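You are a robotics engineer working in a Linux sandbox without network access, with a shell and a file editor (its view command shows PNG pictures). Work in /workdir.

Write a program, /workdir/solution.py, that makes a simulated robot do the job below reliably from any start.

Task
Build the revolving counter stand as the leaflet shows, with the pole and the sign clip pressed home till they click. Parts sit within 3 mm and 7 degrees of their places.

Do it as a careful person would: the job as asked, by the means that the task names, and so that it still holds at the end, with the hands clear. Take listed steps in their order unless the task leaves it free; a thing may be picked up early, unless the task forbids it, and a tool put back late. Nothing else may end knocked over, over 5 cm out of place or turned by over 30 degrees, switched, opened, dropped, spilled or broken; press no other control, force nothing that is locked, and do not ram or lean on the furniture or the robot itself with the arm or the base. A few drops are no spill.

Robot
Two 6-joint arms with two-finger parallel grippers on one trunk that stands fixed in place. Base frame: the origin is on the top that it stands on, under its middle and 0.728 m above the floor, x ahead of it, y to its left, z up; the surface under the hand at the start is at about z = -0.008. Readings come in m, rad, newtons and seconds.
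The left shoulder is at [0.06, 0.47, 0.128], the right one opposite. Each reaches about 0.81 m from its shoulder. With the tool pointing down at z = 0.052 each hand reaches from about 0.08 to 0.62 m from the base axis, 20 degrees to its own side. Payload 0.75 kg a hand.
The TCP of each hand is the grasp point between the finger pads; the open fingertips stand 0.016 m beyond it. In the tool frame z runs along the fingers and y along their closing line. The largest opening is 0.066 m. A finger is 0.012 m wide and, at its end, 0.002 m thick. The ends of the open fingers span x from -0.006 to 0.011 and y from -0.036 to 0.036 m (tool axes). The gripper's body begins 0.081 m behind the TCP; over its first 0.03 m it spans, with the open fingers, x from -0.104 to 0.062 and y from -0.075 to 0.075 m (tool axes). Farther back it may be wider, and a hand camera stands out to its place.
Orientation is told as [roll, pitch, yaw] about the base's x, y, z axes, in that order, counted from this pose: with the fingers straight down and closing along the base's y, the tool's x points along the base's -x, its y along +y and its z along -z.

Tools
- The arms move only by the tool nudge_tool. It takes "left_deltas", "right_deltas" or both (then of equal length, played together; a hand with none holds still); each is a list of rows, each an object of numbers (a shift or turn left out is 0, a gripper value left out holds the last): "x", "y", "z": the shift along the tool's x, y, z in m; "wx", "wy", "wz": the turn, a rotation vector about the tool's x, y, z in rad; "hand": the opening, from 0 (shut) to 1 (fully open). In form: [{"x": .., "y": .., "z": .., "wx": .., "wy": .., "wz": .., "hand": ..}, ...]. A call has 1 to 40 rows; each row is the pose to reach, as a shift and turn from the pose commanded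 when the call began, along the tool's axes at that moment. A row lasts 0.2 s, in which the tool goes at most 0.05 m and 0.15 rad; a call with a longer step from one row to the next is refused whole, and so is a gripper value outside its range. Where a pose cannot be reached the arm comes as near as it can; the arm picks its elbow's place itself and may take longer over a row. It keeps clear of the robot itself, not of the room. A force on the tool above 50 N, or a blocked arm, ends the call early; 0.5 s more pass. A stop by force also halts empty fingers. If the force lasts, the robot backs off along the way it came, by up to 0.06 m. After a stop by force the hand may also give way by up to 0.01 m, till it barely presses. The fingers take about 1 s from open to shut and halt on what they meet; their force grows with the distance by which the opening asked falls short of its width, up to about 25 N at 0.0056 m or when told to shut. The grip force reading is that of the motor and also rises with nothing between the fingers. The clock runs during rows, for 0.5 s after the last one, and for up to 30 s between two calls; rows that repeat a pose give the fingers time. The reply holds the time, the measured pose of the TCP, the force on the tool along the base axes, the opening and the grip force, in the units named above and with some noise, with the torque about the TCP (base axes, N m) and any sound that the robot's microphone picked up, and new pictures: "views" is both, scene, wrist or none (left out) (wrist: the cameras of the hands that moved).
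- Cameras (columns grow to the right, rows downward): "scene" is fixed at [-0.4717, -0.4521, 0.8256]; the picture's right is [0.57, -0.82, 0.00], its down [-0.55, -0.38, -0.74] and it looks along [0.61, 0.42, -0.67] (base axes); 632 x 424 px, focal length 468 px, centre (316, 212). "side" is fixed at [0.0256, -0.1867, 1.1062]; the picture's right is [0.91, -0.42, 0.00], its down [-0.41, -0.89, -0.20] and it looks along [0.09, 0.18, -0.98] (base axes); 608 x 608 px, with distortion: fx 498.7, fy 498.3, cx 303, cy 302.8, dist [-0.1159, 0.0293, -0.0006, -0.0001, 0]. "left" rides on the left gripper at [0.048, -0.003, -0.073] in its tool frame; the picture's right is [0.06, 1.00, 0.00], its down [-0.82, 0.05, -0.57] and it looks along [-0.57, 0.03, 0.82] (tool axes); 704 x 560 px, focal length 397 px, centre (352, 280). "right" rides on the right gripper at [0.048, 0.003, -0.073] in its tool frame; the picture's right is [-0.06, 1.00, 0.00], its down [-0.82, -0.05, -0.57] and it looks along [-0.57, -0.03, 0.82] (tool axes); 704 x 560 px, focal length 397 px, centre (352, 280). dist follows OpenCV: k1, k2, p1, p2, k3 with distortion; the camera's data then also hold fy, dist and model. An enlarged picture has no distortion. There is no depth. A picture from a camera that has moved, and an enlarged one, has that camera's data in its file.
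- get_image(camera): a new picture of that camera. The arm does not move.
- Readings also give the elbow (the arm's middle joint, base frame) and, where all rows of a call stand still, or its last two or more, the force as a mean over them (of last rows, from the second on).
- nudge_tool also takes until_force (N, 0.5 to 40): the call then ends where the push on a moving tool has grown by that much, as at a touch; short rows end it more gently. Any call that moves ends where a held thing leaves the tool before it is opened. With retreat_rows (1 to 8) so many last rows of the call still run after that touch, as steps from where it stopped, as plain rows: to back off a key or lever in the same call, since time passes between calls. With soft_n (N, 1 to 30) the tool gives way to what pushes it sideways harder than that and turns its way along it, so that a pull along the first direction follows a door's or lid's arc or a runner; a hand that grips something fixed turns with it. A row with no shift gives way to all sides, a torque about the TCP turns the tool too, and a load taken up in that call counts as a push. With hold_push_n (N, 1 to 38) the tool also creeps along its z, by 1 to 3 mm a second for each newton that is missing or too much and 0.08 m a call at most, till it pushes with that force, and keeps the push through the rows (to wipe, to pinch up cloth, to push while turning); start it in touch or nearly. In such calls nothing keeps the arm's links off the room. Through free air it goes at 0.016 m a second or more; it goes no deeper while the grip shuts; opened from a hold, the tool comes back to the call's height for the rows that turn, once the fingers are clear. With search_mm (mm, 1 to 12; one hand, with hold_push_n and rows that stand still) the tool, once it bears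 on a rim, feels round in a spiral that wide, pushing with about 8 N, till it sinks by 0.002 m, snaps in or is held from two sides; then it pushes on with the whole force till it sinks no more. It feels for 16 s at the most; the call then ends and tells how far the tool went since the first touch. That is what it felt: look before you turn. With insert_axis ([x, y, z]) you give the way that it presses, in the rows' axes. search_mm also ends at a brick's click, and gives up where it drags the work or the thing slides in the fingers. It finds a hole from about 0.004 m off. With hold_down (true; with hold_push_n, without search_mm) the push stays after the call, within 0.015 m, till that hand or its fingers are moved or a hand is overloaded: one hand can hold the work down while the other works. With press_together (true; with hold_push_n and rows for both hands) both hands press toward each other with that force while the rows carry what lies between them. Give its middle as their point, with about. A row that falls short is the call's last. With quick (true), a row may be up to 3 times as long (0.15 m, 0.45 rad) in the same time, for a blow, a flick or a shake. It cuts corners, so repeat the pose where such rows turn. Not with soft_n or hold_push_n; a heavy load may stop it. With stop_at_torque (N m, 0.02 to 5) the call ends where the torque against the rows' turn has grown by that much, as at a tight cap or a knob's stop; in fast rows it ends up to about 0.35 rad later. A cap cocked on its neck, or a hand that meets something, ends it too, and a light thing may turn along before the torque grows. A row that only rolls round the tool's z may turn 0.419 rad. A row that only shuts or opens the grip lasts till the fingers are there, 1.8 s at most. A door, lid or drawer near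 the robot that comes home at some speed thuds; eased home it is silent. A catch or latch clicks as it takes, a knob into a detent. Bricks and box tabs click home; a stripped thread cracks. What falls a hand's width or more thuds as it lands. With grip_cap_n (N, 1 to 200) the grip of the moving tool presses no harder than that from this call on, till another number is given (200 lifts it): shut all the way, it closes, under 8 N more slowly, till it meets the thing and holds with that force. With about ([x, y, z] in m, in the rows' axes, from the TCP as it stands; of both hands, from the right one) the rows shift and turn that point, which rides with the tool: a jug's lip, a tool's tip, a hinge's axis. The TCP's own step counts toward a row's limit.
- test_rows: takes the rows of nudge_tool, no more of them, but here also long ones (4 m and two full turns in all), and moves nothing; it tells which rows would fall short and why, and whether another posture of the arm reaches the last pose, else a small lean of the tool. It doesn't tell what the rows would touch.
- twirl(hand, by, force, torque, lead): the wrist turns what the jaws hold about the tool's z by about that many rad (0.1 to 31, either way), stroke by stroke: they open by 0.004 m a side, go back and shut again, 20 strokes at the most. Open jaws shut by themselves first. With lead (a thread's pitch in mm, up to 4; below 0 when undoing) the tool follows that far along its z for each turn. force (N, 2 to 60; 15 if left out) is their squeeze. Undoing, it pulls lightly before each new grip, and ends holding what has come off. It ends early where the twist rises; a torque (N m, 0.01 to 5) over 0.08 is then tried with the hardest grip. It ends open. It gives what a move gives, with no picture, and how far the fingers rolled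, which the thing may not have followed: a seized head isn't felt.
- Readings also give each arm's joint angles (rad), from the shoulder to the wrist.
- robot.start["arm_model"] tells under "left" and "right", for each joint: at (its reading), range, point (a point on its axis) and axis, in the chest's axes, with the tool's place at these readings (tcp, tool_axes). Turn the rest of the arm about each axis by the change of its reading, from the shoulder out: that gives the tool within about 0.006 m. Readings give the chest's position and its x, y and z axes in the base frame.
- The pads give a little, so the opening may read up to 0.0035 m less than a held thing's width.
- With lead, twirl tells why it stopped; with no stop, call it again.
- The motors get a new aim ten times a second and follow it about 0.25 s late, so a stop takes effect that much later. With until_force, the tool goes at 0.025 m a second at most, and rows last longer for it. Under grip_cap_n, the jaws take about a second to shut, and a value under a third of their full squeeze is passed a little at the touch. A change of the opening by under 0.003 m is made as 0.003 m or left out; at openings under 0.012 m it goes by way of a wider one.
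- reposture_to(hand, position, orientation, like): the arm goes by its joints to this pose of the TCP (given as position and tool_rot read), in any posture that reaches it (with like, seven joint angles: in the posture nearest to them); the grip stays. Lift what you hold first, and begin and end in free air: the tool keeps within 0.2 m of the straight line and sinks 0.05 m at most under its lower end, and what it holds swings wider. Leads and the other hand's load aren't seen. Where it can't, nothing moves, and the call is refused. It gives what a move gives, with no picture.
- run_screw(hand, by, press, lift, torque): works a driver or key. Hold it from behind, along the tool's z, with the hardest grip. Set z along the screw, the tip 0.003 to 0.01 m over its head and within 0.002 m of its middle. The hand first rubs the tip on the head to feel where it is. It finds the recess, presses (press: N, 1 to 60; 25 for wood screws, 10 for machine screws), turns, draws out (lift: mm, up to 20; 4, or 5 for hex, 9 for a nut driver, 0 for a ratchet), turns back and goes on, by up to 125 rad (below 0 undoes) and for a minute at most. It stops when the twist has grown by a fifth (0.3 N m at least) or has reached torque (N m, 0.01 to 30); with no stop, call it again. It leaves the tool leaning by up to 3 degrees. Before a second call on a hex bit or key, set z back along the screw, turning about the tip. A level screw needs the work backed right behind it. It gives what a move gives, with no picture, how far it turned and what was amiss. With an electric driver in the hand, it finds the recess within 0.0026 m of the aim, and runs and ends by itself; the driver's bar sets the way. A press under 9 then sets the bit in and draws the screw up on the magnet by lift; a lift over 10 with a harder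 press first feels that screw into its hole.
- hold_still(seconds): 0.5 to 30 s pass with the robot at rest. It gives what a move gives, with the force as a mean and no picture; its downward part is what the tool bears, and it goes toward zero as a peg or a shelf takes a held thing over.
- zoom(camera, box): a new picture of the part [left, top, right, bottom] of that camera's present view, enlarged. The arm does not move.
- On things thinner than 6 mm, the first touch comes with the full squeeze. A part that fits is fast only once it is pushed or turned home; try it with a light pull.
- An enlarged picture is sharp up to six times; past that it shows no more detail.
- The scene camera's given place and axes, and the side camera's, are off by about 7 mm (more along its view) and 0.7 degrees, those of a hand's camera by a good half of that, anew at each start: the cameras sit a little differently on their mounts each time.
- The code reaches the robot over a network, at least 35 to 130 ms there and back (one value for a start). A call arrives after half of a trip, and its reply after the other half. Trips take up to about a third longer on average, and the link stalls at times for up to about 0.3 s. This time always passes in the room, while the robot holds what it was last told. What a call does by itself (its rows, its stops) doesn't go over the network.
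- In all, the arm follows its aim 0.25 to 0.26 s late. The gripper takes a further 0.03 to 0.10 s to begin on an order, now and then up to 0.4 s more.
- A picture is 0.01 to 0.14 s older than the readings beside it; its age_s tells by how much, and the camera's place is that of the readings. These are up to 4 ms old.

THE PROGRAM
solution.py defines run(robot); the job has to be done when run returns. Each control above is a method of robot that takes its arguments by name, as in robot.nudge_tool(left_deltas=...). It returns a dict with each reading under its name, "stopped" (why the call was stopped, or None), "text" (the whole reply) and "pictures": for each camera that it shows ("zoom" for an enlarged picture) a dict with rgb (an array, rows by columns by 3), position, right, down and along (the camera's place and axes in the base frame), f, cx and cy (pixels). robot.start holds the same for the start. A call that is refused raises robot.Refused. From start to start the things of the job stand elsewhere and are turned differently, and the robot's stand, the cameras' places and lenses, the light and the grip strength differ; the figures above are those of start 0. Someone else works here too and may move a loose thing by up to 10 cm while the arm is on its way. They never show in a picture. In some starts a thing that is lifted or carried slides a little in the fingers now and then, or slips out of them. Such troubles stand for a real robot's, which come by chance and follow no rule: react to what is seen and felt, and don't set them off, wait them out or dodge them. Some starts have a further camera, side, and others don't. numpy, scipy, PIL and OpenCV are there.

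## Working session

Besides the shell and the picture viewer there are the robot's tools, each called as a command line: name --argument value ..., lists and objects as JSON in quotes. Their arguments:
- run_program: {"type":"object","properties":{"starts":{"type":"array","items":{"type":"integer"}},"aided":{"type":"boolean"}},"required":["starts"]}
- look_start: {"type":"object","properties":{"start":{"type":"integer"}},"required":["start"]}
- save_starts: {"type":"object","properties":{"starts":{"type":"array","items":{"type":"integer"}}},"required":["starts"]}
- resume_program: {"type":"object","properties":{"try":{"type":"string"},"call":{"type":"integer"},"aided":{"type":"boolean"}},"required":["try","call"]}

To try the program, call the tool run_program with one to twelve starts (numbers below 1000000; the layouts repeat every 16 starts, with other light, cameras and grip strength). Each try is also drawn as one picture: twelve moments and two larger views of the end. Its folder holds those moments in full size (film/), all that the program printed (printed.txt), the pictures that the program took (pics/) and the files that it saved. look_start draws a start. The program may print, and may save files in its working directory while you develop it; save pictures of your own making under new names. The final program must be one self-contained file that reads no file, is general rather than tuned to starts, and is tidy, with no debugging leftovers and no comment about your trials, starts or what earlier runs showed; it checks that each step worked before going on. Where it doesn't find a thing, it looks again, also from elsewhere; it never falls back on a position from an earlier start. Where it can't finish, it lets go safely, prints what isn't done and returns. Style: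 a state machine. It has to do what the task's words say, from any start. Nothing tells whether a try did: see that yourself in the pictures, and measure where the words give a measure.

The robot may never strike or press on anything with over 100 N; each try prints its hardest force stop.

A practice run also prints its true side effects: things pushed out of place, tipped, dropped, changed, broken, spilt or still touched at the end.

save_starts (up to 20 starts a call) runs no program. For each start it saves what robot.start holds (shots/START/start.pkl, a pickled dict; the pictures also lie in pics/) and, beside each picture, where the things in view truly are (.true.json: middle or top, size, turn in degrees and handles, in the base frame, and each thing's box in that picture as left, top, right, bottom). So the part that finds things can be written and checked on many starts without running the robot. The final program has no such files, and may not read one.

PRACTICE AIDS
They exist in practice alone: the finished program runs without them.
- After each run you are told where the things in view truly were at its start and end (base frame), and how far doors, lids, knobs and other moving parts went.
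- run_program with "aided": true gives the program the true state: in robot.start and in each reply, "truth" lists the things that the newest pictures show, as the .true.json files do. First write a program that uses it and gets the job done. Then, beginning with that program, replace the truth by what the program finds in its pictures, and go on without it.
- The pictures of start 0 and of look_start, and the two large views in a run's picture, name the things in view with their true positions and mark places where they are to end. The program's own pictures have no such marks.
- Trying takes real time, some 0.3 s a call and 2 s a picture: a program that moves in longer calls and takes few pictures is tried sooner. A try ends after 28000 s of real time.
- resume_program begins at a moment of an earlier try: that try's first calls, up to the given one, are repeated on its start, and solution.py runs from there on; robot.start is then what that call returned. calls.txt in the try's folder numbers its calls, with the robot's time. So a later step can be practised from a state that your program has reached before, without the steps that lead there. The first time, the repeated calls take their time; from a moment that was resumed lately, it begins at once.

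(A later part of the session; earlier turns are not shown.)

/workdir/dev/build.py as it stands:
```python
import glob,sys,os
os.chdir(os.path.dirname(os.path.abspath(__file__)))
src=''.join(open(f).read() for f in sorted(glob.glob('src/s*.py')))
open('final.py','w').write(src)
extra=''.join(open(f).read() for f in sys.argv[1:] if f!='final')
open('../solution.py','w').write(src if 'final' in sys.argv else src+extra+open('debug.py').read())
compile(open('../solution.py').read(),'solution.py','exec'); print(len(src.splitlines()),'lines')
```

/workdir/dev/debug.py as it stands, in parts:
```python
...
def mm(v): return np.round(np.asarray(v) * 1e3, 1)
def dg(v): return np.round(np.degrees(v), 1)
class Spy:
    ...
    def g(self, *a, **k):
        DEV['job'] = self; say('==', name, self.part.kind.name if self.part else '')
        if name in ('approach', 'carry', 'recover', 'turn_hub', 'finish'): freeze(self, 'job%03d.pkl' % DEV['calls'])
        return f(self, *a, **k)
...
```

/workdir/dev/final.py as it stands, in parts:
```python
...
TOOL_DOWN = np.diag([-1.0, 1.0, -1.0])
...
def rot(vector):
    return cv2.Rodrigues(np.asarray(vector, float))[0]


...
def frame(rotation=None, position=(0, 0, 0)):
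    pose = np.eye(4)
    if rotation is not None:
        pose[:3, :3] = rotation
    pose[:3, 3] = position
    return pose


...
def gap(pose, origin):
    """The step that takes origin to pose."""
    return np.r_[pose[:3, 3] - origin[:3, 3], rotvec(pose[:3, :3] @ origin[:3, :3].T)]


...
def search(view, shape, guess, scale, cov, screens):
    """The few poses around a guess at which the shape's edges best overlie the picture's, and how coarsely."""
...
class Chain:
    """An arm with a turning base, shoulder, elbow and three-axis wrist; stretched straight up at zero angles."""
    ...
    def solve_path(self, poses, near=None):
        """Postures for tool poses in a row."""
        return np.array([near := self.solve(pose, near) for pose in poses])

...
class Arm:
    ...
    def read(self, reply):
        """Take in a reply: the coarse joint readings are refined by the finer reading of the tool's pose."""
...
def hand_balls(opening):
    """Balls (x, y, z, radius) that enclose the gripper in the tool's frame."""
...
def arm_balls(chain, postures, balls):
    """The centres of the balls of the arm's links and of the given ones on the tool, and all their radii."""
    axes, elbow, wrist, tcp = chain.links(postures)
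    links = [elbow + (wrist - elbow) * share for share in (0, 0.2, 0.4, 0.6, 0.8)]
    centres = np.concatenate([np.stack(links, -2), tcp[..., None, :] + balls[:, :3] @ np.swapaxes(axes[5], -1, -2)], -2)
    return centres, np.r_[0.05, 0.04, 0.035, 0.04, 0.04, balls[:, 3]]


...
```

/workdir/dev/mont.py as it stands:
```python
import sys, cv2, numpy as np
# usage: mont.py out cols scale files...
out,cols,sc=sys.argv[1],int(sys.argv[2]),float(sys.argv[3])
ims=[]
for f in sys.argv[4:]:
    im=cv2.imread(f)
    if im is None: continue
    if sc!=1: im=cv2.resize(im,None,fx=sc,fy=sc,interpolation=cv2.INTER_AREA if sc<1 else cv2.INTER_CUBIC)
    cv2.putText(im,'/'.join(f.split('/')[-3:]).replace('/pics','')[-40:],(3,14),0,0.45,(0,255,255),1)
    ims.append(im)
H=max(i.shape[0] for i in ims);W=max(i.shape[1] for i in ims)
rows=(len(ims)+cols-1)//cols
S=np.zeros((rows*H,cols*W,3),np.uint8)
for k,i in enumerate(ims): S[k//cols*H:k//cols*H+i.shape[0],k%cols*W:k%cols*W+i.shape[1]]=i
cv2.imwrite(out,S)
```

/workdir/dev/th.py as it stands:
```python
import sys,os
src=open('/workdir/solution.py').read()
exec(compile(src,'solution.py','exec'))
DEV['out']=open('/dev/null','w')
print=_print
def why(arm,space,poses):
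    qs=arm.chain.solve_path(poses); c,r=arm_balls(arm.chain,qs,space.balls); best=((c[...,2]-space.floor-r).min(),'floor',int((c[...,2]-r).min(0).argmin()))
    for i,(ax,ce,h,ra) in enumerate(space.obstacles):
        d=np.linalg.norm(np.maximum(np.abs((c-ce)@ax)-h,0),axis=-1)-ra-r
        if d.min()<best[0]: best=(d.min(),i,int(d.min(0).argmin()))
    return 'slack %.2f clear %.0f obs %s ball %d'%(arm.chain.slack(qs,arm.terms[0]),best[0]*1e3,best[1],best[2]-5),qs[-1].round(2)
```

```bash
cd /workdir/dev; cat > ds.py <<'E'
exec(open('th.py').read())
start,log,moves=pickle.load(open('/workdir/runs/030_start106/rec.pkl','rb'))
def told(r,side): return frame(Rotation.from_euler("xyz", r[side+"_tool_rot"]).as_matrix() @ TOOL_DOWN, r[side+"_position"])
cmd=None
for i,(n,k,r) in enumerate(log,1):
    if n=='reposture_to' and k['hand']=='right': cmd=frame(Rotation.from_euler("xyz", k['orientation']).as_matrix() @ TOOL_DOWN,k['position'])
    if n=='nudge_tool' and 'right_deltas' in k:
        d=k['right_deltas'][-1]; cmd=cmd@frame(rot([d['wx'],d['wy'],d['wz']]),[d['x'],d['y'],d['z']])
        if 310<i<340: g=gap(cmd,told(r,'right')); print(i,mm(g[:3]),mm(np.linalg.norm(g[:3])),dg(g[3:]),dg(np.linalg.norm(g[3:])),r['right_contact_force'],r['time'])
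E
python3 ds.py; cd ../runs; grep -h "HEARD snap" -A1 0[12]*/log.txt 030*/log.txt | grep nudge | awk '{for(i=1;i<=NF;i++) if($i=="nudge") print $(i+1)}' | sort -n | uniq -c; for f in 0[12]*/log.txt; do grep -A6 "HEARD snap" $f | grep -E "nudge (2[06]|3[28]|44)" -A5 | grep -E "nudge|glide" | tr '\n' ' ' | sed "s|^|${f:0:12} |;s/  */ /g;s/$/\n/" | cut -c1-250; done
```

```text
312 [-1.1 -5.7 16.8] 17.7 [ 2.9 -0.5 -0. ] 3.0 [4.0, 18.3, 9.8] 442.6
315 [-0.9 -5.9 16.4] 17.4 [ 2.6 -0.6  0.1] 2.7 [2.6, 19.2, 9.1] 444.4
316 [-0.9 -6.1 17.3] 18.4 [ 2.7 -0.7  0.3] 2.8 [4.0, 19.8, 10.0] 445.2
317 [-1.6 -5.1 17.2] 18.0 [ 2.4 -0.7 -0.1] 2.5 [5.1, 19.4, 9.5] 446.0
318 [-0.8 -5.5 17.9] 18.7 [ 2.6 -0.6  0.1] 2.7 [2.5, 20.2, 8.7] 446.7
319 [-0.9 -5.  16.9] 17.7 [ 2.7 -0.5  0. ] 2.7 [2.8, 18.6, 9.2] 447.5
320 [-1.  -5.4 18. ] 18.8 [ 2.7 -0.5 -0. ] 2.7 [4.1, 18.2, 9.1] 448.3
321 [-1.  -4.8 17.9] 18.6 [ 2.6 -0.5  0.3] 2.7 [4.4, 19.4, 8.3] 449.1
322 [-0.5 -1.9  5.6] 5.9 [ 0.9 -0.2  0.1] 0.9 [3.1, 11.5, 14.6] 449.9
323 [-0.   0.4 -8.7] 8.7 [-0.7  0.3  0.2] 0.8 [2.4, 8.7, 21.9] 450.6
324 [ -0.3  -1.  -13.6] 13.6 [-1.7  0.5 -0. ] 1.8 [2.5, 10.6, 24.4] 451.4
326 [ -0.6  -2.8 -16.4] 16.6 [-2.6  0.5  0.1] 2.6 [2.3, 14.5, 26.3] 452.4
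327 [ -0.1   0.  -18. ] 18.0 [-3.   0.7 -0.1] 3.1 [-0.9, -6.9, 10.4] 453.2
328 [ -1.4  -4.6 -33.5] 33.9 [-5.6  1.3 -0.2] 5.7 [5.4, 24.6, 43.4] 454.0
329 [-0.9 -6.5  9.5] 11.6 [ 0.   0.  -0.1] 0.1 [1.5, 17.5, -13.6] 455.5
330 [ -0.6  -1.8 -17.9] 18.0 [-3.5  0.8 -0. ] 3.6 [-1.1, 2.4, -6.1] 456.4
331 [ -0.9   4.2 -19.5] 19.9 [-4.3  1.1 -0.1] 4.4 [0.8, 2.6, -7.4] 458.2
335 [ -6.5 -25.2  -5.2] 26.5 [-6.4  1.6 -0.3] 6.6 [1.0, -0.9, 8.3] 468.2
337 [ -9.1 -28.1  -7.5] 30.5 [-6.9  1.9 -0.4] 7.2 [1.1, -2.5, 7.9] 469.6
339 [ -8.1 -30.3  -8.9] 32.6 [-7.1  1.8 -0.2] 7.3 [0.2, -1.0, 5.5] 471.1
     20 to
     14 2.5
     16 5.0
      8 8
     28 14
     37 20
      8 26
      1 32
019_start3/l [ 58] nudge 26 to [-0.5 -4.7 2.6] [-1.2 0.4 -3.2] h -6.5 F [ 4. -4. 32.] [ 61] glide miss [-0.1 -1.3 -0. ] [0.1 0. 0. ] F [ -0.9 14.6 -12.2] 
020_start2/l [330] nudge 20 to [0.4 1.5 1.6] [ 0.3 -0.1 0.2] h -2.6 F [ 4. 19. 33.] [333] glide miss [ 1.4 0.9 -1.9] [-0.1 -0.3 0.3] F [ 0.4 -2.2 -10.4] 
020_start3/l [ 62] nudge 20 to [-0.7 -2.8 1.3] [-0.5 0.3 -2.1] h -6.8 F [ 3. -3. 29.] [ 65] glide miss [0.5 0.6 1.5] [0.2 0. 0.2] F [ -1.1 15.2 -13. ] 
020_start6/l [327] nudge 20 to [-1.1 0.4 -0.7] [-0.8 0. -0.2] h 0.3 F [ 2. 21. 38.] [330] glide miss [ 1.5 -1.6 0.8] [ 0.1 0.3 -0.4] F [ 1.2 0.6 -7.6] 
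020_start7/l [ 60] nudge 20 to [ 1.2 1.7 -0.9] [-0.1 -0.1 3.6] h -1.3 F [ 0. -4. 24.] [ 63] glide miss [ 0.4 -1.7 0.1] [-0. -0.2 0.1] F [ -6.7 16.3 -13.4] 
022_start10/ [314] nudge 20 to [ 0.3 0.8 -1. ] [-0. 0.1 -0.2] h 0.3 F [ 2. 13. 34.] [317] glide miss [-0.3 0.8 -1. ] [-0.1 -0. -0. ] F [-0.5 1.4 -7.5] 
023_start3/l [352] nudge 20 to [ 0.2 0.9 -0.9] [-0.2 0.2 2.3] h -0.3 F [ 3. 29. 33.] [355] glide miss [ 1.9 1.5 -2.9] [-0.2 0.7 -0.2] F [ 0.9 19.9 5.9] 
023_start36/ [ 58] nudge 20 to [ 0.2 -0.7 -0.5] [-0.4 0.2 -1.5] h -2.5 F [ 3. -13. 28.] [ 61] glide miss [ 0.4 1.3 -1.2] [ 0.4 0.1 -0. ] F [ 6.3 -18. 7.2] 
023_start37/ [313] nudge 20 to [-0.1 0.3 -1. ] [-0.3 0.1 -0.6] h -0.2 F [ 5. 22. 37.] [316] glide miss [ 0.3 -1.8 -0.5] [-0. -0.1 0. ] F [-0.3 0.3 -9.8] 
023_start46/ [ 62] nudge 26 to [ 3. -5.3 7.9] [-1.4 -0.3 2.3] h -14.2 F [ 0. -6. 25.] [ 65] glide miss [ 0.8 -0.5 0.3] [-0.1 -0.1 -0.2] F [ 3. -14.2 7. ] [329] nudge 20 to [ 0.3 0.7 -1.6] [-0.4 0.3 -0.3] h 0.3 F [ 2. 16. 26.] [332] glide miss [-0. -0
024_start48/ [ 59] nudge 20 to [1.8 0.4 1.7] [-0.3 -0. -1.6] h -6.3 F [ 3. -12. 31.] [ 62] glide miss [ 0.8 -0.4 0.1] [ 0.2 0. -0.1] F [ 4.1 -15.6 3.2] 
024_start49/ [ 60] nudge 20 to [ 0.7 0.2 -0.9] [-0.2 0.1 4.7] h -3.0 F [ 3. -17. 33.] [ 63] glide miss [-0.6 -0.5 -1.1] [-0. 0.1 0.2] F [ 1.9 -12.3 3.4] [300] nudge 20 to [ 1.2 0.2 -1.1] [-0.2 0.6 0.5] h 0.1 F [ 0. 19. 38.] [303] glide miss [ 1.5 -0.
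024_start50/ [320] nudge 20 to [-0.2 0.1 -1.2] [-0.4 0.3 0.6] h 0.1 F [-1. -5. 12.] [323] glide miss [ 0.6 -0.8 1.9] [0.1 0.1 0.1] F [ 2.9 16.7 5.1] 
024_start52/ [320] nudge 20 to [ 0.9 0.6 -1.1] [-0.3 0.3 0.2] h 0.2 F [ 4. 18. 33.] [323] glide miss [-0.2 -0.5 2. ] [ 0. 0. -0.] F [ 1.8 14.5 5.1] 
024_start54/ [316] nudge 20 to [-1. 0.9 -0.9] [-0.2 -0.2 -0.8] h 0.5 F [ 2. 26. 36.] [319] glide miss [-0.4 1. 1.1] [ 0.5 0.2 -0.2] F [ 1.5 14.9 3.1] 
024_start59/ [ 59] nudge 26 to [ 1.6 -0.3 0.8] [-0.1 -0.3 1.7] h -9.3 F [ 4. -14. 38.] [ 62] glide miss [-0. -0.2 -0.3] [0. 0.1 0. ] F [ 4.9 -16.3 6.5] 
025_start41/ [ 61] nudge 20 to [ 1.1 -0.5 -0.1] [-0.3 -0. -2.5] h -6.9 F [ 5. -13. 35.] [ 64] glide miss [0.5 0.5 0.3] [ 0.1 0. -0. ] F [ 4.2 -15.5 5.5] [389] nudge 20 to [0.2 0.3 1.3] [-0.1 -0.2 0.1] h -2.2 F [ 4. 18. 38.] [392] glide miss [-1. 0. -
025_start60/ [ 60] nudge 26 to [ 2.7 1.3 -0.9] [-0.2 -0.4 1.7] h -1.1 F [ 5. -19. 26.] [ 63] glide miss [-0.6 1.1 0.4] [-0.2 0.1 0.2] F [ 4.8 -15.3 6.2] [360] nudge 32 to [ 0.7 1.2 -1.1] [-0.2 -0. -0.7] h 0.3 F [ 4. 17. 36.] [363] glide miss [ 0. 0.6
025_start61/ [340] nudge 20 to [ 0.1 0.2 -1.1] [-0.6 -0.2 -0.7] h -0.4 F [ 4. 20. 41.] [343] glide miss [-0.4 -0.8 3.2] [ 0.3 -0.2 0.3] F [ 0. 1.4 -6.7] 
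025_start63/ [ 62] nudge 20 to [ 1.3 0.5 -1.2] [-0.1 -0. 2.4] h -1.1 F [ 0. -8. 32.] [ 65] glide miss [ 1. -0.3 0.1] [ 0.2 0. -0. ] F [ 3.1 -15.6 5.6] 
025_start64/ [ 59] nudge 20 to [ 1.3 0. -1.1] [-0.2 0. 2.3] h -1.5 F [ 4. -16. 33.] [ 62] glide miss [ 1.1 -0. -0.2] [ 0.1 0. -0.1] F [ 4.4 -15.9 4.6] 
025_start65/ [323] nudge 20 to [ 0.7 -0. -1.2] [-0.4 0.1 0.1] h 0.0 F [ 1. 23. 36.] [326] glide miss [2.2 0.1 1.7] [ 0.1 -0.3 -0.4] F [ 2.3 15.3 2.9] 
025_start66/ [315] nudge 20 to [-0.2 0.6 -0.6] [-0.4 0.2 0. ] h 0.1 F [ 4. 22. 35.] [318] glide miss [ 1.3 -1.4 -0.4] [-0. -0.2 -0.2] F [ 4. 16.1 5.3] 
026_start69/ [ 60] nudge 26 to [ 1.9 -3.7 1.7] [-0.9 -0.1 -3.2] h -6.4 F [ 2. -6. 31.] [ 63] glide miss [-0.8 0.6 0.6] [ 0. -0. -0.] F [ 6.3 -16.8 5.7] 
026_start70/ [316] nudge 20 to [-0.9 1.3 -1.7] [-0.1 0. -0.9] h 1.1 F [ 3. 18. 32.] [319] glide miss [ 0.7 0.1 -0.2] [ 0.1 0.2 -0.2] F [ 1.7 16.5 4.3] 
026_start72/ [ 69] nudge 26 to [-0.4 0.5 -1. ] [-0.3 0.5 4.8] h -2.2 F [ 3. -12. 38.] [ 72] glide miss [-0.1 0.7 -2.2] [0.6 0.2 0.1] F [ 4.6 -19.1 7.6] [335] nudge 20 to [-0.1 0.4 -1.1] [-0.1 -0.1 -0.4] h 0.7 F [ 6. 23. 43.] [338] glide miss [ 1.7 1.
026_start73/ [ 62] nudge 26 to [ 1.3 1.7 -0.2] [ 0.3 0. -2.3] h -6.5 F [ 3. -14. 39.] [ 65] glide miss [-1.7 -1.5 -1.4] [0.1 0. 0.1] F [ 5. -15.2 6.1] 
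026_start74/ [ 60] nudge 20 to [ 1.2 -1.7 0.8] [-0.8 -0. 0.7] h -2.5 F [ 2. -14. 29.] [ 63] glide miss [ 0.6 -1.7 0.2] [-0.2 -0.1 -0. ] F [ 4.2 -15.7 3.4] 
026_start77/ [ 60] nudge 26 to [ 2.5 -0.8 1.3] [-0.2 -0.3 4. ] h -5.6 F [ 6. -18. 40.] [ 63] glide miss [ 0.7 -2. 0.1] [-0.1 -0. 0.2] F [ 5.5 -16.4 3.4] [308] nudge 20 to [ 0. 0.4 -1.1] [-0.6 0.3 0.7] h -0.2 F [ 3. 15. 29.] [311] glide miss [-0. 0.5 
026_start78/ [314] nudge 20 to [ 0. 0.6 -1.3] [-0.3 -0.2 -1.8] h -0.5 F [ 2. 16. 29.] [317] glide miss [ 1.5 0.3 -0.2] [-0.2 -0.3 -0.1] F [ 0.8 0.5 -7.5] 
026_start79/ [ 57] nudge 20 to [ 0.5 1. -1.2] [0.4 0.1 1.5] h -1.8 F [ 4. -15. 34.] [ 60] glide miss [-1. -1.4 2. ] [-0.1 -0.1 -0.1] F [ 2.9 -14.8 5.7] [305] nudge 20 to [-0.3 0.7 -1.2] [-0.3 0.3 0. ] h 0.6 F [-0. 0. 14.] [308] glide miss [-0.6 1. -0
027_start81/ [ 61] nudge 20 to [ 1.9 -1.6 3.3] [-0.8 -0.2 0.1] h -8.2 F [ 0. -3. 29.] [ 64] glide miss [ 2. -0.6 0.6] [ 0.1 -0. 0.3] F [ 5. -13.9 3.6] [357] nudge 20 to [ 0.4 0.1 -1.3] [-0.2 -0.1 -0.2] h -0.4 F [ 2. 22. 37.] [360] glide miss [ 1.3 -1
027_start83/ [505] nudge 20 to [ 0.1 -0.7 -0.9] [ 0.3 -0.1 -1.5] h 0.2 F [ 1. 11. 33.] [508] glide miss [-0.1 -2.6 3.6] [ 0.3 -0. 0.2] F [ 2.7 19.3 5. ] 
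027_start84/ [ 61] nudge 20 to [ 0.8 0.8 -1.1] [ 0. -0.2 -5.7] h -1.3 F [ 4. -16. 36.] [ 64] glide miss [ 0.6 0.1 -0.9] [ 0.1 0. -0.1] F [ 5.3 -18.8 6.5] 
027_start85/ [ 59] nudge 20 to [ 0.5 1.3 -1. ] [ 0.6 0.1 -3.4] h -0.7 F [ 5. -22. 37.] [ 62] glide miss [ 1.8 -1.6 0.3] [ 0. 0.2 -0. ] F [ 4.9 -17.1 6. ] 
028_start86/ [330] nudge 20 to [-1.2 0.4 -1.1] [-0.4 -0. -0.7] h 0.5 F [ 1. 3. 19.] [333] glide miss [ 0.1 0.7 -0.7] [-0.1 0. 0.2] F [ 3. 15.7 5.3] 
```

```bash
cd /workdir/runs; grep -l "SHORT" 0[12]*/log.txt 03*/log.txt; grep -h "SHORT" 02*/log.txt | cut -c1-260 | head; for s in 104 105 106 110; do echo $s; grep -B1 reposture 029_start$s/calls.txt | tr '\n' ';'; echo; done; cd ../dev; python3 - <<'E'
import pickle,glob,numpy as np
R=[]
for f in sorted(glob.glob('/workdir/runs/02[4-6]*/rec.pkl')+glob.glob('/workdir/runs/030*/rec.pkl')):
    start,log,moves=pickle.load(open(f,'rb'))
    res=np.array([np.abs(m[4]-m[3]-m[6]).max() for m in moves]); R.append((f[14:26],np.round(np.sort(res)[-4:],3)))
for r in R: print(*r)
E
```

```text
019_start3/log.txt
019_start4/log.txt
022_start1/log.txt
022_start3/log.txt
023_start3/log.txt
023_start36/log.txt
024_start51/log.txt
024_start58/log.txt
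025_start67/log.txt
027_start83/log.txt
028_start83/log.txt
028_start87/log.txt
[160] SHORT ['left hand out of reach, approached as far as the arm can: row 8 (row 8: joint 5 at its end (1 is at the shoulder); short by 0.016 m and 0.087 rad)']
[162] SHORT ['left hand out of reach, approached as far as the arm can: row 2 (row 2: joint 5 at its end (1 is at the shoulder); short by 0.009 m and 0.035 rad)']
[166] SHORT ['left hand out of reach, approached as far as the arm can: row 6 (row 6: joint 5 at its end (1 is at the shoulder); short by 0.018 m and 0.035 rad)']
[175] SHORT ['right hand out of reach, approached as far as the arm can: row 8 (row 8: joint 5 at its end (1 is at the shoulder); short by 0.021 m and 0.105 rad)']
[177] SHORT ['right hand out of reach, approached as far as the arm can: row 2 (row 2: joint 5 at its end (1 is at the shoulder); short by 0.008 m and 0.035 rad)']
[181] SHORT ['right hand out of reach, approached as far as the arm can: row 6 (row 6: joint 5 at its end (1 is at the shoulder); short by 0.01 m and 0.017 rad)']
[212] SHORT ['left hand out of reach, approached as far as the arm can: row 8 (row 8: joint 5 at its end (1 is at the shoulder); short by 0.021 m and 0.105 rad)']
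[214] SHORT ['left hand out of reach, approached as far as the arm can: row 3 (row 3: joint 5 at its end (1 is at the shoulder); short by 0.026 m and 0.122 rad)']
[108] SHORT ["left hand out of reach, approached as far as the arm can: row 3 (row 3: the arm would meet the robot's body; short by 0.008 m and 0.0 rad)"]
[108] SHORT ["left hand out of reach, approached as far as the arm can: row 3 (row 3: the arm would meet the robot's body; short by 0.008 m and 0.0 rad)"]
104
1 1.1 s reposture_to;2 2.7 s nudge_tool;3 3.6 s reposture_to;--;79 131.7 s nudge_tool;80 132.6 s reposture_to;--;85 139.3 s nudge_tool;86 140.2 s reposture_to;--;91 146.4 s nudge_tool;92 147.3 s reposture_to;--;99 156.4 s nudge_tool;100 157.3 s reposture_to;--;105 166.2 s nudge_tool;106 167.0 s reposture_to;--;113 175.6 s nudge_tool;114 176.4 s reposture_to;
105
1 1.1 s reposture_to;2 2.7 s nudge_tool;3 3.5 s reposture_to;--;69 113.9 s nudge_tool;70 114.8 s reposture_to;--;75 121.9 s nudge_tool;76 122.8 s reposture_to;
106
1 1.0 s reposture_to;2 2.4 s nudge_tool;3 3.2 s reposture_to;--;337 477.5 s nudge_tool;338 478.3 s reposture_to;
110
1 1.0 s reposture_to;2 2.4 s nudge_tool;3 3.1 s reposture_to;--;319 412.7 s nudge_tool;320 413.4 s reposture_to;
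024_start45/ [0.019 0.02  0.021 0.022]
024_start48/ [0.018 0.018 0.021 0.027]
024_start49/ [0.018 0.018 0.019 0.023]
024_start50/ [0.021 0.022 0.022 0.024]
024_start51/ [0.021 0.022 0.027 0.027]
024_start52/ [0.023 0.024 0.033 0.034]
024_start53/ [0.014 0.017 0.018 0.019]
024_start54/ [0.019 0.02  0.02  0.022]
024_start55/ [0.018 0.018 0.021 0.028]
024_start56/ [0.017 0.018 0.019 0.023]
024_start58/ [0.017 0.018 0.018 0.026]
024_start59/ [0.02  0.021 0.023 0.024]
025_start39/ [0.01  0.011 0.011 0.012]
025_start41/ [0.015 0.018 0.018 0.019]
025_start57/ [0.017 0.018 0.018 0.022]
025_start60/ [0.019 0.021 0.022 0.025]
025_start61/ [0.025 0.026 0.026 0.027]
025_start62/ [0.014 0.016 0.017 0.019]
025_start63/ [0.019 0.021 0.026 0.03 ]
025_start64/ [0.017 0.019 0.019 0.023]
025_start65/ [0.019 0.02  0.02  0.025]
025_start66/ [0.02  0.021 0.022 0.022]
025_start67/ [0.022 0.022 0.022 0.026]
025_start68/ [0.019 0.02  0.022 0.024]
026_start69/ [0.017 0.018 0.018 0.022]
026_start70/ [0.02  0.02  0.022 0.024]
026_start71/ [0.017 0.017 0.024 0.027]
026_start72/ [0.016 0.018 0.02  0.021]
026_start73/ [0.019 0.02  0.022 0.052]
026_start74/ [0.018 0.018 0.02  0.021]
026_start75/ [0.021 0.021 0.028 0.029]
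026_start76/ [0.017 0.02  0.022 0.022]
026_start77/ [0.019 0.02  0.021 0.026]
026_start78/ [0.018 0.018 0.02  0.024]
026_start79/ [0.019 0.024 0.025 0.028]
026_start80/ [0.02  0.02  0.022 0.024]
030_start104 [0.014 0.015 0.016 0.024]
030_start106 [0.207 0.213 0.214 0.215]
030_start111 [0.018 0.018 0.018 0.019]
```

```bash
cd /workdir/runs; grep "SHORT" 02[3-8]*/log.txt | sed 's/ hand out of reach, approached as far as the arm can//;s/log.txt//' | cut -c1-190; cd 029_start104; ls film; python3 /workdir/dev/mont.py /workdir/dev/m.png 3 0.8 film/04* film/05* film/06* ../029_start105/film/04* ../029_start106/film/10* ../029_start110/film/10*; cat > /workdir/solution.py <<'E'
def run(robot):
    s = robot.start
    print([l[:230] for l in s["text"].splitlines() if "reach" in l or "position" in l[:15] or "tool_rot" in l or "joint angles" in l])
E
```

```text
023_start3/:[108] SHORT ["left: row 3 (row 3: the arm would meet the robot's body; short by 0.008 m and 0.0 rad)"]
023_start36/:[111] SHORT ["left: row 2 (row 2: the arm would meet the robot's body; short by 0.006 m and 0.0 rad)"]
024_start51/:[108] SHORT ["left: row 3 (row 3: the arm would meet the robot's body; short by 0.008 m and 0.0 rad)"]
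024_start58/:[335] SHORT ["right: row 1 (row 1: the arm would meet the robot's body; short by 0.004 m and 0.0 rad)"]
025_start67/:[102] SHORT ["left: row 2 (row 2: the arm would meet the robot's body; short by 0.003 m and 0.0 rad)"]
027_start83/:[105] SHORT ["left: row 2 (row 2: the arm would meet the robot's body; short by 0.005 m and 0.0 rad)"]
028_start83/:[104] SHORT ["left: row 2 (row 2: the arm would meet the robot's body; short by 0.004 m and 0.0 rad)"]
028_start87/:[830] SHORT ["right: row 2 (row 2: the arm would meet the robot's body; short by 0.007 m and 0.0 rad)"]
00_0s.png
01_29s.png
02_52s.png
03_81s.png
04_103s.png
05_138s.png
06_174s.png
07_217s.png
08_270s.png
09_355s.png
10_441s.png
11_528s.png
```

View /workdir/dev/m.png

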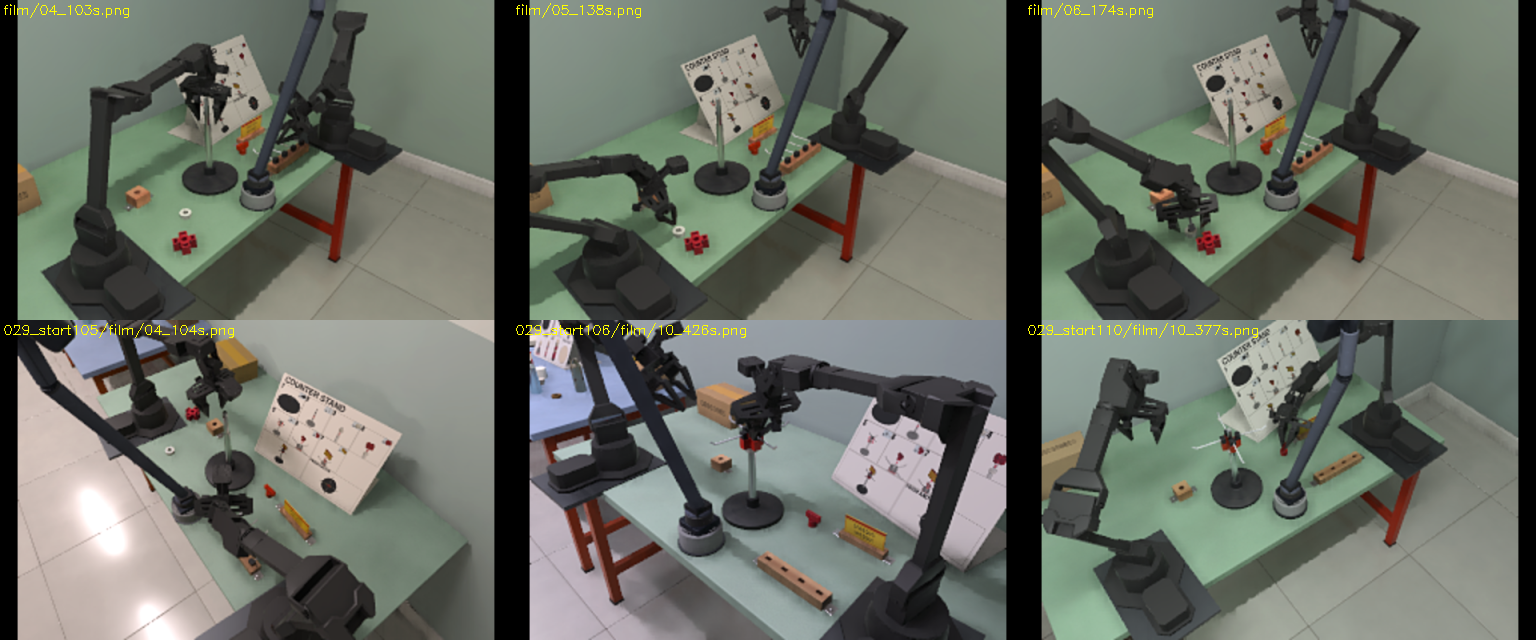

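resume_program --try "029_start104" --call 79 --aided true

```text
start 104: the program ran to its end; ended at 132 s after 0 calls; force stops 0; side effects: none; picture: runs/031_start104/film.png
truly, at the start (base frame, m): cast stand foot middle [0.181, 0.032, 0.025], turned -77.0 degrees; bearing ring middle [0.091, 0.199, 0.005], turned -94.0 degrees; hook hub middle [-0.007, 0.277, 0.012], turned -28.0 degrees; display hook middle [0.116, -0.152, 0.025], turned 6.0 degrees; display hook middle [0.121, -0.202, 0.025], turned 6.0 degrees; display hook middle [0.126, -0.252, 0.025], turned 6.0 degrees; display hook middle [0.132, -0.302, 0.025], turned 6.0 degrees; sign card middle [0.281, -0.251, 0.038], turned -84.0 degrees; stand pole middle [0.24, 0.258, 0.135], turned -84.0 degrees; sign clip middle [0.224, -0.152, 0.018], turned -97.0 degrees; leaflet middle [0.471, -0.281, 0.136], turned -79.0 degrees
truly, at the end (base frame, m): cast stand foot middle [0.181, 0.032, 0.025], turned -77.0 degrees; bearing ring middle [0.066, 0.281, 0.005], turned -94.0 degrees; hook hub middle [-0.007, 0.277, 0.012], turned -28.0 degrees; display hook middle [0.116, -0.152, 0.025], turned 6.0 degrees; display hook middle [0.121, -0.202, 0.025], turned 6.0 degrees; display hook middle [0.126, -0.252, 0.025], turned 6.0 degrees; display hook middle [0.132, -0.302, 0.025], turned 6.0 degrees; sign card middle [0.281, -0.251, 0.038], turned -84.0 degrees; stand pole middle [0.181, 0.032, 0.149], turned -101.0 degrees; sign clip middle [0.224, -0.152, 0.018], turned -97.0 degrees; leaflet middle [0.471, -0.281, 0.136], turned -79.0 degrees
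['left_position: [0.0704, 0.2854, 0.032]', 'left_tool_rot: [0.038, -0.363, -2.405]', 'left_joint angles: [1.157, -0.442, 0.0, 2.77, 0.511, 0.724, -1.614]', "left hand out of reach, approached as far as the arm can: row 1 (row 1: the arm would meet the robot's body; short by 0.004 m and 0.0 rad)", 'right_position: [0.1797, -0.3114, 0.3398]', 'right_tool_rot: [0.063, -0.037, 0.873]', 'right_joint angles: [0.859, -0.478, 0.0, 1.646, 0.068, 1.937, 0.01]', 'chest position: [0.0001, -0.0001, 0.1282]']
```

resume_program --try "029_start105" --call 69 --aided true

```text
start 105: the program ran to its end; ended at 114 s after 0 calls; force stops 0; side effects: none; picture: runs/032_start105/film.png
truly, at the start (base frame, m): cast stand foot middle [0.199, 0.068, 0.026], turned -80.0 degrees; bearing ring middle [0.052, 0.27, 0.005], turned -63.0 degrees; hook hub middle [0.213, 0.401, 0.013], turned -69.0 degrees; display hook middle [0.11, -0.123, 0.026], turned 3.0 degrees; display hook middle [0.113, -0.174, 0.026], turned 3.0 degrees; display hook middle [0.116, -0.225, 0.026], turned 3.0 degrees; display hook middle [0.119, -0.277, 0.026], turned 3.0 degrees; sign card middle [0.27, -0.231, 0.04], turned -87.0 degrees; stand pole middle [0.252, 0.279, 0.138], turned -87.0 degrees; sign clip middle [0.263, -0.095, 0.019], turned -83.0 degrees; leaflet middle [0.479, -0.074, 0.134], turned -74.0 degrees; carton of carded spares middle [0.515, 0.585, 0.046], turned -91.0 degrees
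truly, at the end (base frame, m): cast stand foot middle [0.199, 0.068, 0.026], turned -80.0 degrees; bearing ring middle [0.052, 0.27, 0.005], turned -63.0 degrees; hook hub middle [0.213, 0.401, 0.013], turned -69.0 degrees; display hook middle [0.11, -0.123, 0.026], turned 3.0 degrees; display hook middle [0.113, -0.174, 0.026], turned 3.0 degrees; display hook middle [0.116, -0.225, 0.026], turned 3.0 degrees; display hook middle [0.119, -0.277, 0.026], turned 3.0 degrees; sign card middle [0.27, -0.231, 0.04], turned -87.0 degrees; stand pole middle [0.199, 0.068, 0.152], turned -123.0 degrees; sign clip middle [0.263, -0.095, 0.019], turned -83.0 degrees
['left_position: [0.0545, 0.2904, 0.0417]', 'left_tool_rot: [-0.018, -0.34, -1.255]', 'left_joint angles: [1.77, -0.614, 0.0, 2.819, -0.25, 0.646, 0.689]', "left hand out of reach, approached as far as the arm can: row 4 (row 4: the arm would meet the robot's body; short by 0.008 m and 0.0 rad)", 'right_position: [0.1792, -0.3305, 0.3345]', 'right_tool_rot: [0.0, 0.01, 0.845]', 'right_joint angles: [0.864, -0.499, 0.0, 1.679, 0.0, 1.974, 0.019]', 'chest position: [-0.0, 0.0001, 0.1279]']
```

resume_program --try "029_start110" --call 319 --aided true

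```text
start 110: the program ran to its end; ended at 413 s after 0 calls; force stops 0; side effects: none; picture: runs/033_start110/film.png
truly, at the start (base frame, m): cast stand foot middle [0.158, 0.094, 0.016], turned -96.0 degrees; bearing ring middle [0.161, 0.233, -0.003], turned -77.0 degrees; hook hub middle [0.019, 0.337, 0.004], turned -83.0 degrees; display hook middle [0.06, -0.149, 0.016], turned -3.0 degrees; display hook middle [0.057, -0.196, 0.016], turned -3.0 degrees; display hook middle [0.055, -0.243, 0.016], turned -3.0 degrees; display hook middle [0.052, -0.291, 0.016], turned -3.0 degrees; sign card middle [0.21, -0.268, 0.028], turned -93.0 degrees; stand pole middle [0.249, 0.241, 0.119], turned -93.0 degrees; sign clip middle [0.187, -0.126, 0.009], turned -61.0 degrees; leaflet middle [0.434, -0.28, 0.131], turned -77.0 degrees; carton of carded spares middle [0.545, 0.515, 0.06], turned -97.0 degrees
truly, at the end (base frame, m): cast stand foot middle [0.158, 0.094, 0.016], turned -96.0 degrees; bearing ring middle [0.158, 0.094, 0.183], turned 135.0 degrees; hook hub middle [0.158, 0.094, 0.201], turned -15.0 degrees; display hook middle [0.098, 0.11, 0.214], turned 165.0 degrees; display hook middle [0.174, 0.155, 0.214], turned 75.0 degrees; display hook middle [0.219, 0.078, 0.214], turned -15.0 degrees; display hook middle [0.142, 0.034, 0.214], turned -105.0 degrees; sign card middle [0.21, -0.268, 0.028], turned -93.0 degrees; stand pole middle [0.158, 0.094, 0.132], turned -118.0 degrees; sign clip middle [0.158, 0.094, 0.258], turned -103.0 degrees; leaflet middle [0.434, -0.28, 0.131], turned -77.0 degrees
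['left_position: [0.1872, 0.3153, 0.3397]', 'left_tool_rot: [-0.023, 0.003, -0.873]', 'left_joint angles: [0.86, -0.447, 0.0, 1.625, 0.026, 1.969, -0.003]', 'right_position: [0.2111, -0.3245, 0.0539]', 'right_tool_rot: [-0.091, -0.847, 1.548]', 'right_joint angles: [-0.023, -0.339, 0.0, 2.866, 1.18, 0.937, -2.431]', "right hand out of reach, approached as far as the arm can: row 1 (row 1: the arm would meet the robot's body; short by 0.006 m and 0.0 rad)", 'chest position: [0.0002, 0.0, 0.1282]']
```

```bash
cd /workdir/dev; python3 build.py; cat > sc.py <<'E'
exec(open('th.py').read())
import glob,re
def told(r,side): return frame(Rotation.from_euler("xyz", r[side+"_tool_rot"]).as_matrix() @ TOOL_DOWN, r[side+"_position"])
OK=[];BAD=[]
for f in sorted(glob.glob('/workdir/runs/0[123]*/rec.pkl')):
    try: start,log,moves=pickle.load(open(f,'rb'))
    except Exception: continue
    if 'arm_model' not in start or '030_start106' in f: continue
    ch={s:Chain(start,s) for s in ('left','right')}; cmd={}
    for i,(n,k,r) in enumerate(log,1):
        if n=='reposture_to': cmd[k['hand']]=frame(Rotation.from_euler("xyz", k['orientation']).as_matrix() @ TOOL_DOWN,k['position'])
        if n=='nudge_tool':
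            side=list(k)[0][:-7]
            if side not in cmd: continue
            rows=[cmd[side]@frame(rot([d.get(a,0) for a in ('wx','wy','wz')]),[d.get(a,0) for a in 'xyz']) for d in k[side+'_deltas']]
            c=ch[side]; qm=np.array(r[side+"_joint angles"])[c.slots]*c.signs
            qs=c.solve_path(rows[::-1],qm)[::-1]; cmd[side]=rows[-1]
            m=re.search(r"\(row (\d+): the arm would meet the robot's body; short by ([\d.]+) m",r['text'])
            if m: j=int(m[1])-1; BAD.append((f[14:26],side,qs[j],float(m[2]),qm)); OK+=list(qs[:j])
            elif r.get('stopped') or 'out of reach' in r['text']: cmd={}
            else: OK+=list(qs)
OK=np.array(OK); pickle.dump((OK,BAD,ch),open('/tmp/sc.pkl','wb')); print(len(OK),len(BAD))
for b in BAD: print(b[0],b[1],b[2].round(3),b[3],b[4])
E
python3 sc.py
```

```text
2123 lines
81248 25
017_start2/r left [-2.153 -0.817  2.774  0.4    1.119 -1.506] 0.01 [-2.11  -0.778  2.737  0.389  1.122 -1.464]
017_start2/r left [-2.058 -0.706  2.822  0.435  0.96  -1.496] 0.007 [-2.044 -0.71   2.761  0.412  1.018 -1.449]
017_start2/r left [-1.974 -0.573  2.887  0.514  0.753 -1.541] 0.004 [-2.    -0.667  2.766  0.417  0.965 -1.433]
017_start4/r left [-1.424 -0.891  2.741  0.164  1.117 -0.923] 0.008 [-1.426 -0.859  2.717  0.155  1.115 -0.902]
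017_start4/r left [-1.401 -0.816  2.779  0.167  1.021 -0.906] 0.005 [-1.415 -0.815  2.74   0.155  1.049 -0.894]
017_start4/r left [-1.347 -0.68   2.879  0.192  0.786 -0.917] 0.007 [-1.407 -0.792  2.745  0.155  1.019 -0.883]
017_start4/r left [-1.357 -0.68   2.889  0.192  0.811 -0.918] 0.008 [-1.407 -0.792  2.747  0.155  1.018 -0.883]
017_start5/r left [-1.582 -0.822  2.761  0.135  1.067 -0.757] 0.005 [-1.604 -0.845  2.745  0.136  1.1   -0.773]
017_start5/r left [-1.53  -0.675  2.853  0.166  0.824 -0.753] 0.008 [-1.588 -0.855  2.742  0.127  1.11  -0.754]
017_start5/r left [-1.542 -0.695  2.895  0.177  0.815 -0.771] 0.014 [-1.588 -0.855  2.742  0.127  1.11  -0.754]
017_start6/r left [-0.364 -0.785  2.782 -0.17   1.     0.402] 0.009 [-0.346 -0.826  2.765 -0.175  1.051  0.422]
017_start6/r left [-0.38  -0.649  2.852 -0.187  0.799  0.411] 0.008 [-0.36  -0.815  2.768 -0.171  1.035  0.407]
017_start6/r left [-0.379 -0.664  2.873 -0.187  0.802  0.416] 0.009 [-0.36  -0.815  2.768 -0.171  1.035  0.407]
017_start7/r left [-1.408 -0.715  2.909  0.122  0.553 -0.372] 0.012 [-1.414 -0.799  2.889  0.101  0.651 -0.349]
017_start7/r left [-1.399 -0.674  2.918  0.131  0.504 -0.377] 0.005 [-1.403 -0.794  2.892  0.098  0.642 -0.337]
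019_start3/r left [-0.57  -0.196  2.654 -0.523  0.8    2.099] 0.008 [-0.55  -0.222  2.637 -0.497  0.838  2.084]
022_start3/r left [-0.566 -0.191  2.652 -0.521  0.803  2.106] 0.008 [-0.553 -0.234  2.641 -0.496  0.846  2.082]
023_start3/r left [-0.565 -0.197  2.658 -0.524  0.798  2.107] 0.008 [-0.555 -0.23   2.639 -0.492  0.848  2.086]
023_start36/ left [-1.905 -0.371  2.752  0.549  0.722 -1.76 ] 0.006 [-1.925 -0.394  2.742  0.527  0.756 -1.751]
024_start51/ left [-0.564 -0.196  2.656 -0.527  0.8    2.11 ] 0.008 [-0.55  -0.236  2.641 -0.492  0.846  2.079]
024_start58/ right [-0.088 -0.208  2.775  1.086  0.988 -2.487] 0.004 [-0.119 -0.232  2.77   1.045  1.012 -2.464]
025_start67/ left [-0.556 -0.213  2.645 -0.505  0.828  2.091] 0.003 [-0.55  -0.229  2.637 -0.492  0.846  2.079]
027_start83/ left [-0.557 -0.213  2.648 -0.507  0.827  2.098] 0.005 [-0.552 -0.232  2.639 -0.494  0.848  2.084]
028_start83/ left [-0.558 -0.216  2.648 -0.507  0.825  2.094] 0.004 [-0.548 -0.237  2.641 -0.492  0.845  2.079]
028_start87/ right [ 0.019 -0.294  2.891  1.248  0.904 -2.479] 0.007 [-0.038 -0.344  2.876  1.164  0.956 -2.416]
```

```bash
cd /workdir/dev; cat > sc2.py <<'E'
exec(open('th.py').read())
OK,BAD,ch=pickle.load(open('/tmp/sc.pkl','rb')); c=ch['left']; print(c.hand,c.forearm,c.signs,ch['right'].signs)
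Q=[b[2] for b in BAD]+[np.array(q)*s+[0,0.03,0.015,0,-0.035,0] for q,s in (([1.157,-0.442,2.77,0.511,0.724,-1.614],c.signs),([1.77,-0.614,2.819,-0.25,0.646,0.689],c.signs),([-0.023,-0.339,2.866,1.18,0.937,-2.431],ch['right'].signs))]
S=[b[3] for b in BAD]+[.004,.008,.006]; Q=np.array(Q)
def clr(q,parts):
    ce,r=arm_balls(c,q,hand_balls(0.04)); ce=ce-c.shoulder
    return np.min([np.linalg.norm(np.maximum(np.abs(ce-p[0])-p[1],0),axis=-1)-p[2]-r for p in parts],0),ce
if __name__=='__main__':
  for name,parts in (('old',[((0,0,-0.104),(0.035,0.035,0.02),0.072)]),):
    d,ce=clr(Q,parts)
    for q,s,x,p in zip(Q,S,d,ce): k=np.argsort(x)[:2]; print(q.round(2),s,mm(x[k]),k-5,mm(p[k[0]]+[0,0,.128]),'rails',mm(p[12]+[0,0,.128]),mm(p[13]+[0,0,.128]))
    d,ce=clr(OK,parts); m=d.min(1); seen=[]
    for i in np.argsort(m)[:3000]:
        if all(np.abs(OK[i]-s).max()>0.2 for s in seen): seen.append(OK[i]); k=d[i].argmin(); print('ok',OK[i].round(2),mm(m[i]),k-5,mm(ce[i,k]+[0,0,.128]))
        if len(seen)>22: break
E
python3 sc2.py
```

```text
0.19971374514539553 0.3000003499997958 [-1.  1.  1. -1.  1. -1.] [1. 1. 1. 1. 1. 1.]
[-2.15 -0.82  2.77  0.4   1.12 -1.51] 0.01 [6.6 6.6] [16 18] [   9.8 -105.   109.1] rails [  5.4 -76.1 170.4] [ -67.2 -144.8  171.5]
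[-2.06 -0.71  2.82  0.43  0.96 -1.5 ] 0.007 [-1.1 -0.6] [14 16] [  16.  -103.2  110. ] rails [ 11.2 -85.3 146.7] [ -60.7 -154.9  146. ]
[-1.97 -0.57  2.89  0.51  0.75 -1.54] 0.004 [-14.6 -14.3] [ 5 14] [-44.9 -96.2  79.4] rails [ 18.9 -90.3 116.8] [ -52.7 -160.1  116.2]
[-1.42 -0.89  2.74  0.16  1.12 -0.92] 0.008 [0.1 0.7] [20 18] [  59.3 -100.3   83.5] rails [ 57.3 -64.7 181.3] [   3.9 -149.2  185.3]
[-1.4  -0.82  2.78  0.17  1.02 -0.91] 0.005 [-6.  -4.4] [18 16] [ 62.4 -98.5  80. ] rails [ 60.6 -69.7 163.8] [   6.3 -153.7  166.2]
[-1.35 -0.68  2.88  0.19  0.79 -0.92] 0.007 [-24.6 -22.4] [14 16] [ 68.9 -82.4  85.4] rails [ 65.5 -68.4 123.9] [  12.6 -153.2  126. ]
[-1.36 -0.68  2.89  0.19  0.81 -0.92] 0.008 [-30.5 -29.7] [14 16] [ 67.  -76.4  83.4] rails [ 63.8 -63.7 122.3] [  10.5 -148.3  121.8]
[-1.58 -0.82  2.76  0.14  1.07 -0.76] 0.005 [-0.5  0.7] [18 20] [  41.9 -107.4   85.1] rails [ 49.1 -82.9 169.9] [ -28.1 -146.4  169.8]
[-1.53 -0.68  2.85  0.17  0.82 -0.75] 0.008 [-12.8 -12.1] [14 16] [  54.6 -100.3   91.8] rails [ 55.5 -87.4 130.8] [ -21.6 -151.   129.9]
[-1.54 -0.69  2.9   0.18  0.81 -0.77] 0.014 [-25.7 -24.4] [14 16] [ 53.9 -89.8  83.8] rails [ 54.5 -77.3 123. ] [ -22.8 -140.8  120.9]
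[-0.36 -0.78  2.78 -0.17  1.    0.4 ] 0.009 [5.3 6.1] [17 19] [ 93.6 -92.7  78.9] rails [137.1 -17.1 156.3] [ 73.5 -93.7 165.2]
[-0.38 -0.65  2.85 -0.19  0.8   0.41] 0.008 [-19.8  -3.3] [5 6] [ 71.4 -30.6  99.3] rails [140.4 -19.1 123.8] [ 78.  -96.7 132.3]
[-0.38 -0.66  2.87 -0.19  0.8   0.42] 0.009 [-25.8  -9.4] [5 6] [ 65.5 -28.   95.9] rails [134.8 -16.8 119.9] [ 72.1 -94.2 128.7]
[-1.41 -0.71  2.91  0.12  0.55 -0.37] 0.012 [-13.1   0.5] [5 6] [  9.3 -92.8  88.4] rails [  72.7 -106.7  124.4] [ -17.9 -148.6  128.9]
[-1.4  -0.67  2.92  0.13  0.5  -0.38] 0.005 [-15.3  -2.7] [5 6] [ 10.6 -94.3  82.4] rails [  74.  -108.   118.4] [ -16.5 -150.4  122.8]
[-0.57 -0.2   2.65 -0.52  0.8   2.1 ] 0.008 [2.2 7.8] [11  9] [ 89.6 -83.6  95. ] rails [ 174.6 -162.5  108.5] [ 98.6 -97.6 107.7]
[-0.57 -0.19  2.65 -0.52  0.8   2.11] 0.008 [2.4 7.8] [11  9] [ 90.7 -83.1  94.9] rails [ 175.4 -162.4  108.1] [ 99.6 -97.1 107.5]
[-0.56 -0.2   2.66 -0.52  0.8   2.11] 0.008 [1.2 6.6] [11  9] [ 89.5 -82.4  94.5] rails [ 174.5 -161.3  108.2] [ 98.5 -96.4 107.3]
[-1.9  -0.37  2.75  0.55  0.72 -1.76] 0.006 [ 8.1 15.6] [12  7] [   9.3 -108.6  104.3] rails [   5.1 -124.3  117.3] [ -48.  -209.   120.4]
[-0.56 -0.2   2.66 -0.53  0.8   2.11] 0.008 [1.8 7.2] [11  9] [ 90.  -82.8  94.7] rails [ 174.9 -161.7  108.5] [ 98.9 -96.7 107.5]
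[-0.09 -0.21  2.77  1.09  0.99 -2.49] 0.004 [0.3 6.9] [12  7] [97.3 61.9 98.9] rails [112.7  60.4 112.9] [212.6  58.9 117. ]
[-0.56 -0.21  2.65 -0.5   0.83  2.09] 0.003 [5.3 9.5] [11 13] [ 91.6 -81.5 100.1] rails [ 176.6 -160.5  113.3] [100.6 -95.5 112.8]
[-0.56 -0.21  2.65 -0.51  0.83  2.1 ] 0.005 [4.5 8.8] [11 13] [ 91.1 -81.1  99.6] rails [ 175.7 -160.5  113. ] [100.  -95.1 112.3]
[-0.56 -0.22  2.65 -0.51  0.83  2.09] 0.004 [5.  9.4] [11 13] [ 91.2 -81.5 100. ] rails [ 176.  -160.6  113.8] [100.1 -95.5 112.8]
[ 0.02 -0.29  2.89  1.25  0.9  -2.48] 0.007 [-8.3 -6.3] [12  7] [69.6 84.5 94.4] rails [ 84.9  81.5 108.3] [184.4  72.2 112. ]
[-1.16 -0.41  2.78 -0.51  0.69  1.61] 0.004 [ 4.6 11.2] [11  8] [  -6.9 -104.9  103.2] rails [  69.1 -192.2  118.6] [   0.2 -119.8  116. ]
[-1.77 -0.58  2.83  0.25  0.61 -0.69] 0.008 [ 0.7 14.8] [5 6] [ -28.1 -106.5   92.9] rails [  32.6 -131.5  127.5] [ -62.8 -161.2  129. ]
[-0.02 -0.31  2.88  1.18  0.9  -2.43] 0.006 [-10.5  -7.1] [12  7] [72.1 77.4 95.7] rails [ 87.5  74.6 109.6] [186.9  63.8 112.6]
ok [-1.36 -0.68  2.89  0.19  0.81 -0.92] -30.6 14 [ 67.1 -76.3  83.2]
ok [-0.38 -0.66  2.88 -0.19  0.8   0.42] -27.2 5 [ 64.4 -28.2  94.9]
ok [-1.36 -0.65  2.96  0.09  0.43 -0.31] -24.1 5 [ 12.4 -90.3  71.8]
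ok [-1.92 -0.55  2.88  0.43  0.77 -1.41] -18.1 14 [  25.5 -104.6   79. ]
ok [-0.04 -0.33  2.89  1.18  0.95 -2.45] -8.7 12 [69.3 77.9 99.8]
ok [-1.41 -0.77  2.89  0.11  0.63 -0.36] -8.4 5 [  8.2 -90.1  98.6]
ok [-1.56 -0.76  2.81  0.15  0.95 -0.75] -7.2 16 [  48.3 -104.8   84.6]
ok [ 1.06 -0.23  2.68  0.57  1.1  -2.43] -2.8 14 [  9.3 116.3  89.5]
ok [-1.14 -0.26  2.68 -0.49  0.94  2.36] 0.0 11 [ 39.6 -99.6 102.2]
ok [ 0.02 -0.36  2.86  1.08  0.95 -2.22] 0.1 12 [ 66.   81.7 110.6]
ok [-2.07 -0.73  2.79  0.42  1.01 -1.48] 4.2 16 [  14.6 -113.1   94.8]
ok [ 0.2  -0.34  2.82  1.09  0.72 -2.22] 4.3 12 [82.4 92.5 96.8]
ok [-0.36 -0.79  2.78 -0.18  1.    0.42] 4.9 17 [ 93.  -92.2  79.5]
ok [-0.56 -0.22  2.65 -0.51  0.83  2.1 ] 4.9 11 [ 91.1 -81.  100.5]
ok [-1.49 -0.51  2.85  0.43  0.53 -1.1 ] 7.2 12 [ 73.8 -98.7 101.6]
ok [-1.27 -0.42  2.83 -0.62  0.56  1.28] 8.3 5 [  33.3 -124.7   73.1]
ok [-0.94 -0.39  2.79 -0.6   0.65  1.64] 8.6 11 [  13.4 -112.4  100.1]
ok [-0.77 -0.15  2.57 -0.37  0.98  2.42] 9.0 13 [  91.6 -116.6   78.1]
ok [-0.2  -0.49  2.83  0.98  1.13 -2.29] 9.2 12 [ 70.7  56.6 130.7]
ok [-1.57 -0.36  2.78 -0.26  0.57  0.99] 10.1 11 [ -56.1 -115.    94.9]
ok [ 0.08 -0.13  2.72  1.11  0.92 -2.53] 10.4 12 [110.1  77.3  89.3]
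ok [-1.92 -0.39  2.74  0.53  0.75 -1.75] 11.1 12 [   7.5 -107.9  109.6]
ok [-2.34 -0.34  2.79  0.61  0.55 -1.54] 11.5 12 [ -33.7 -120.7   92.5]
```

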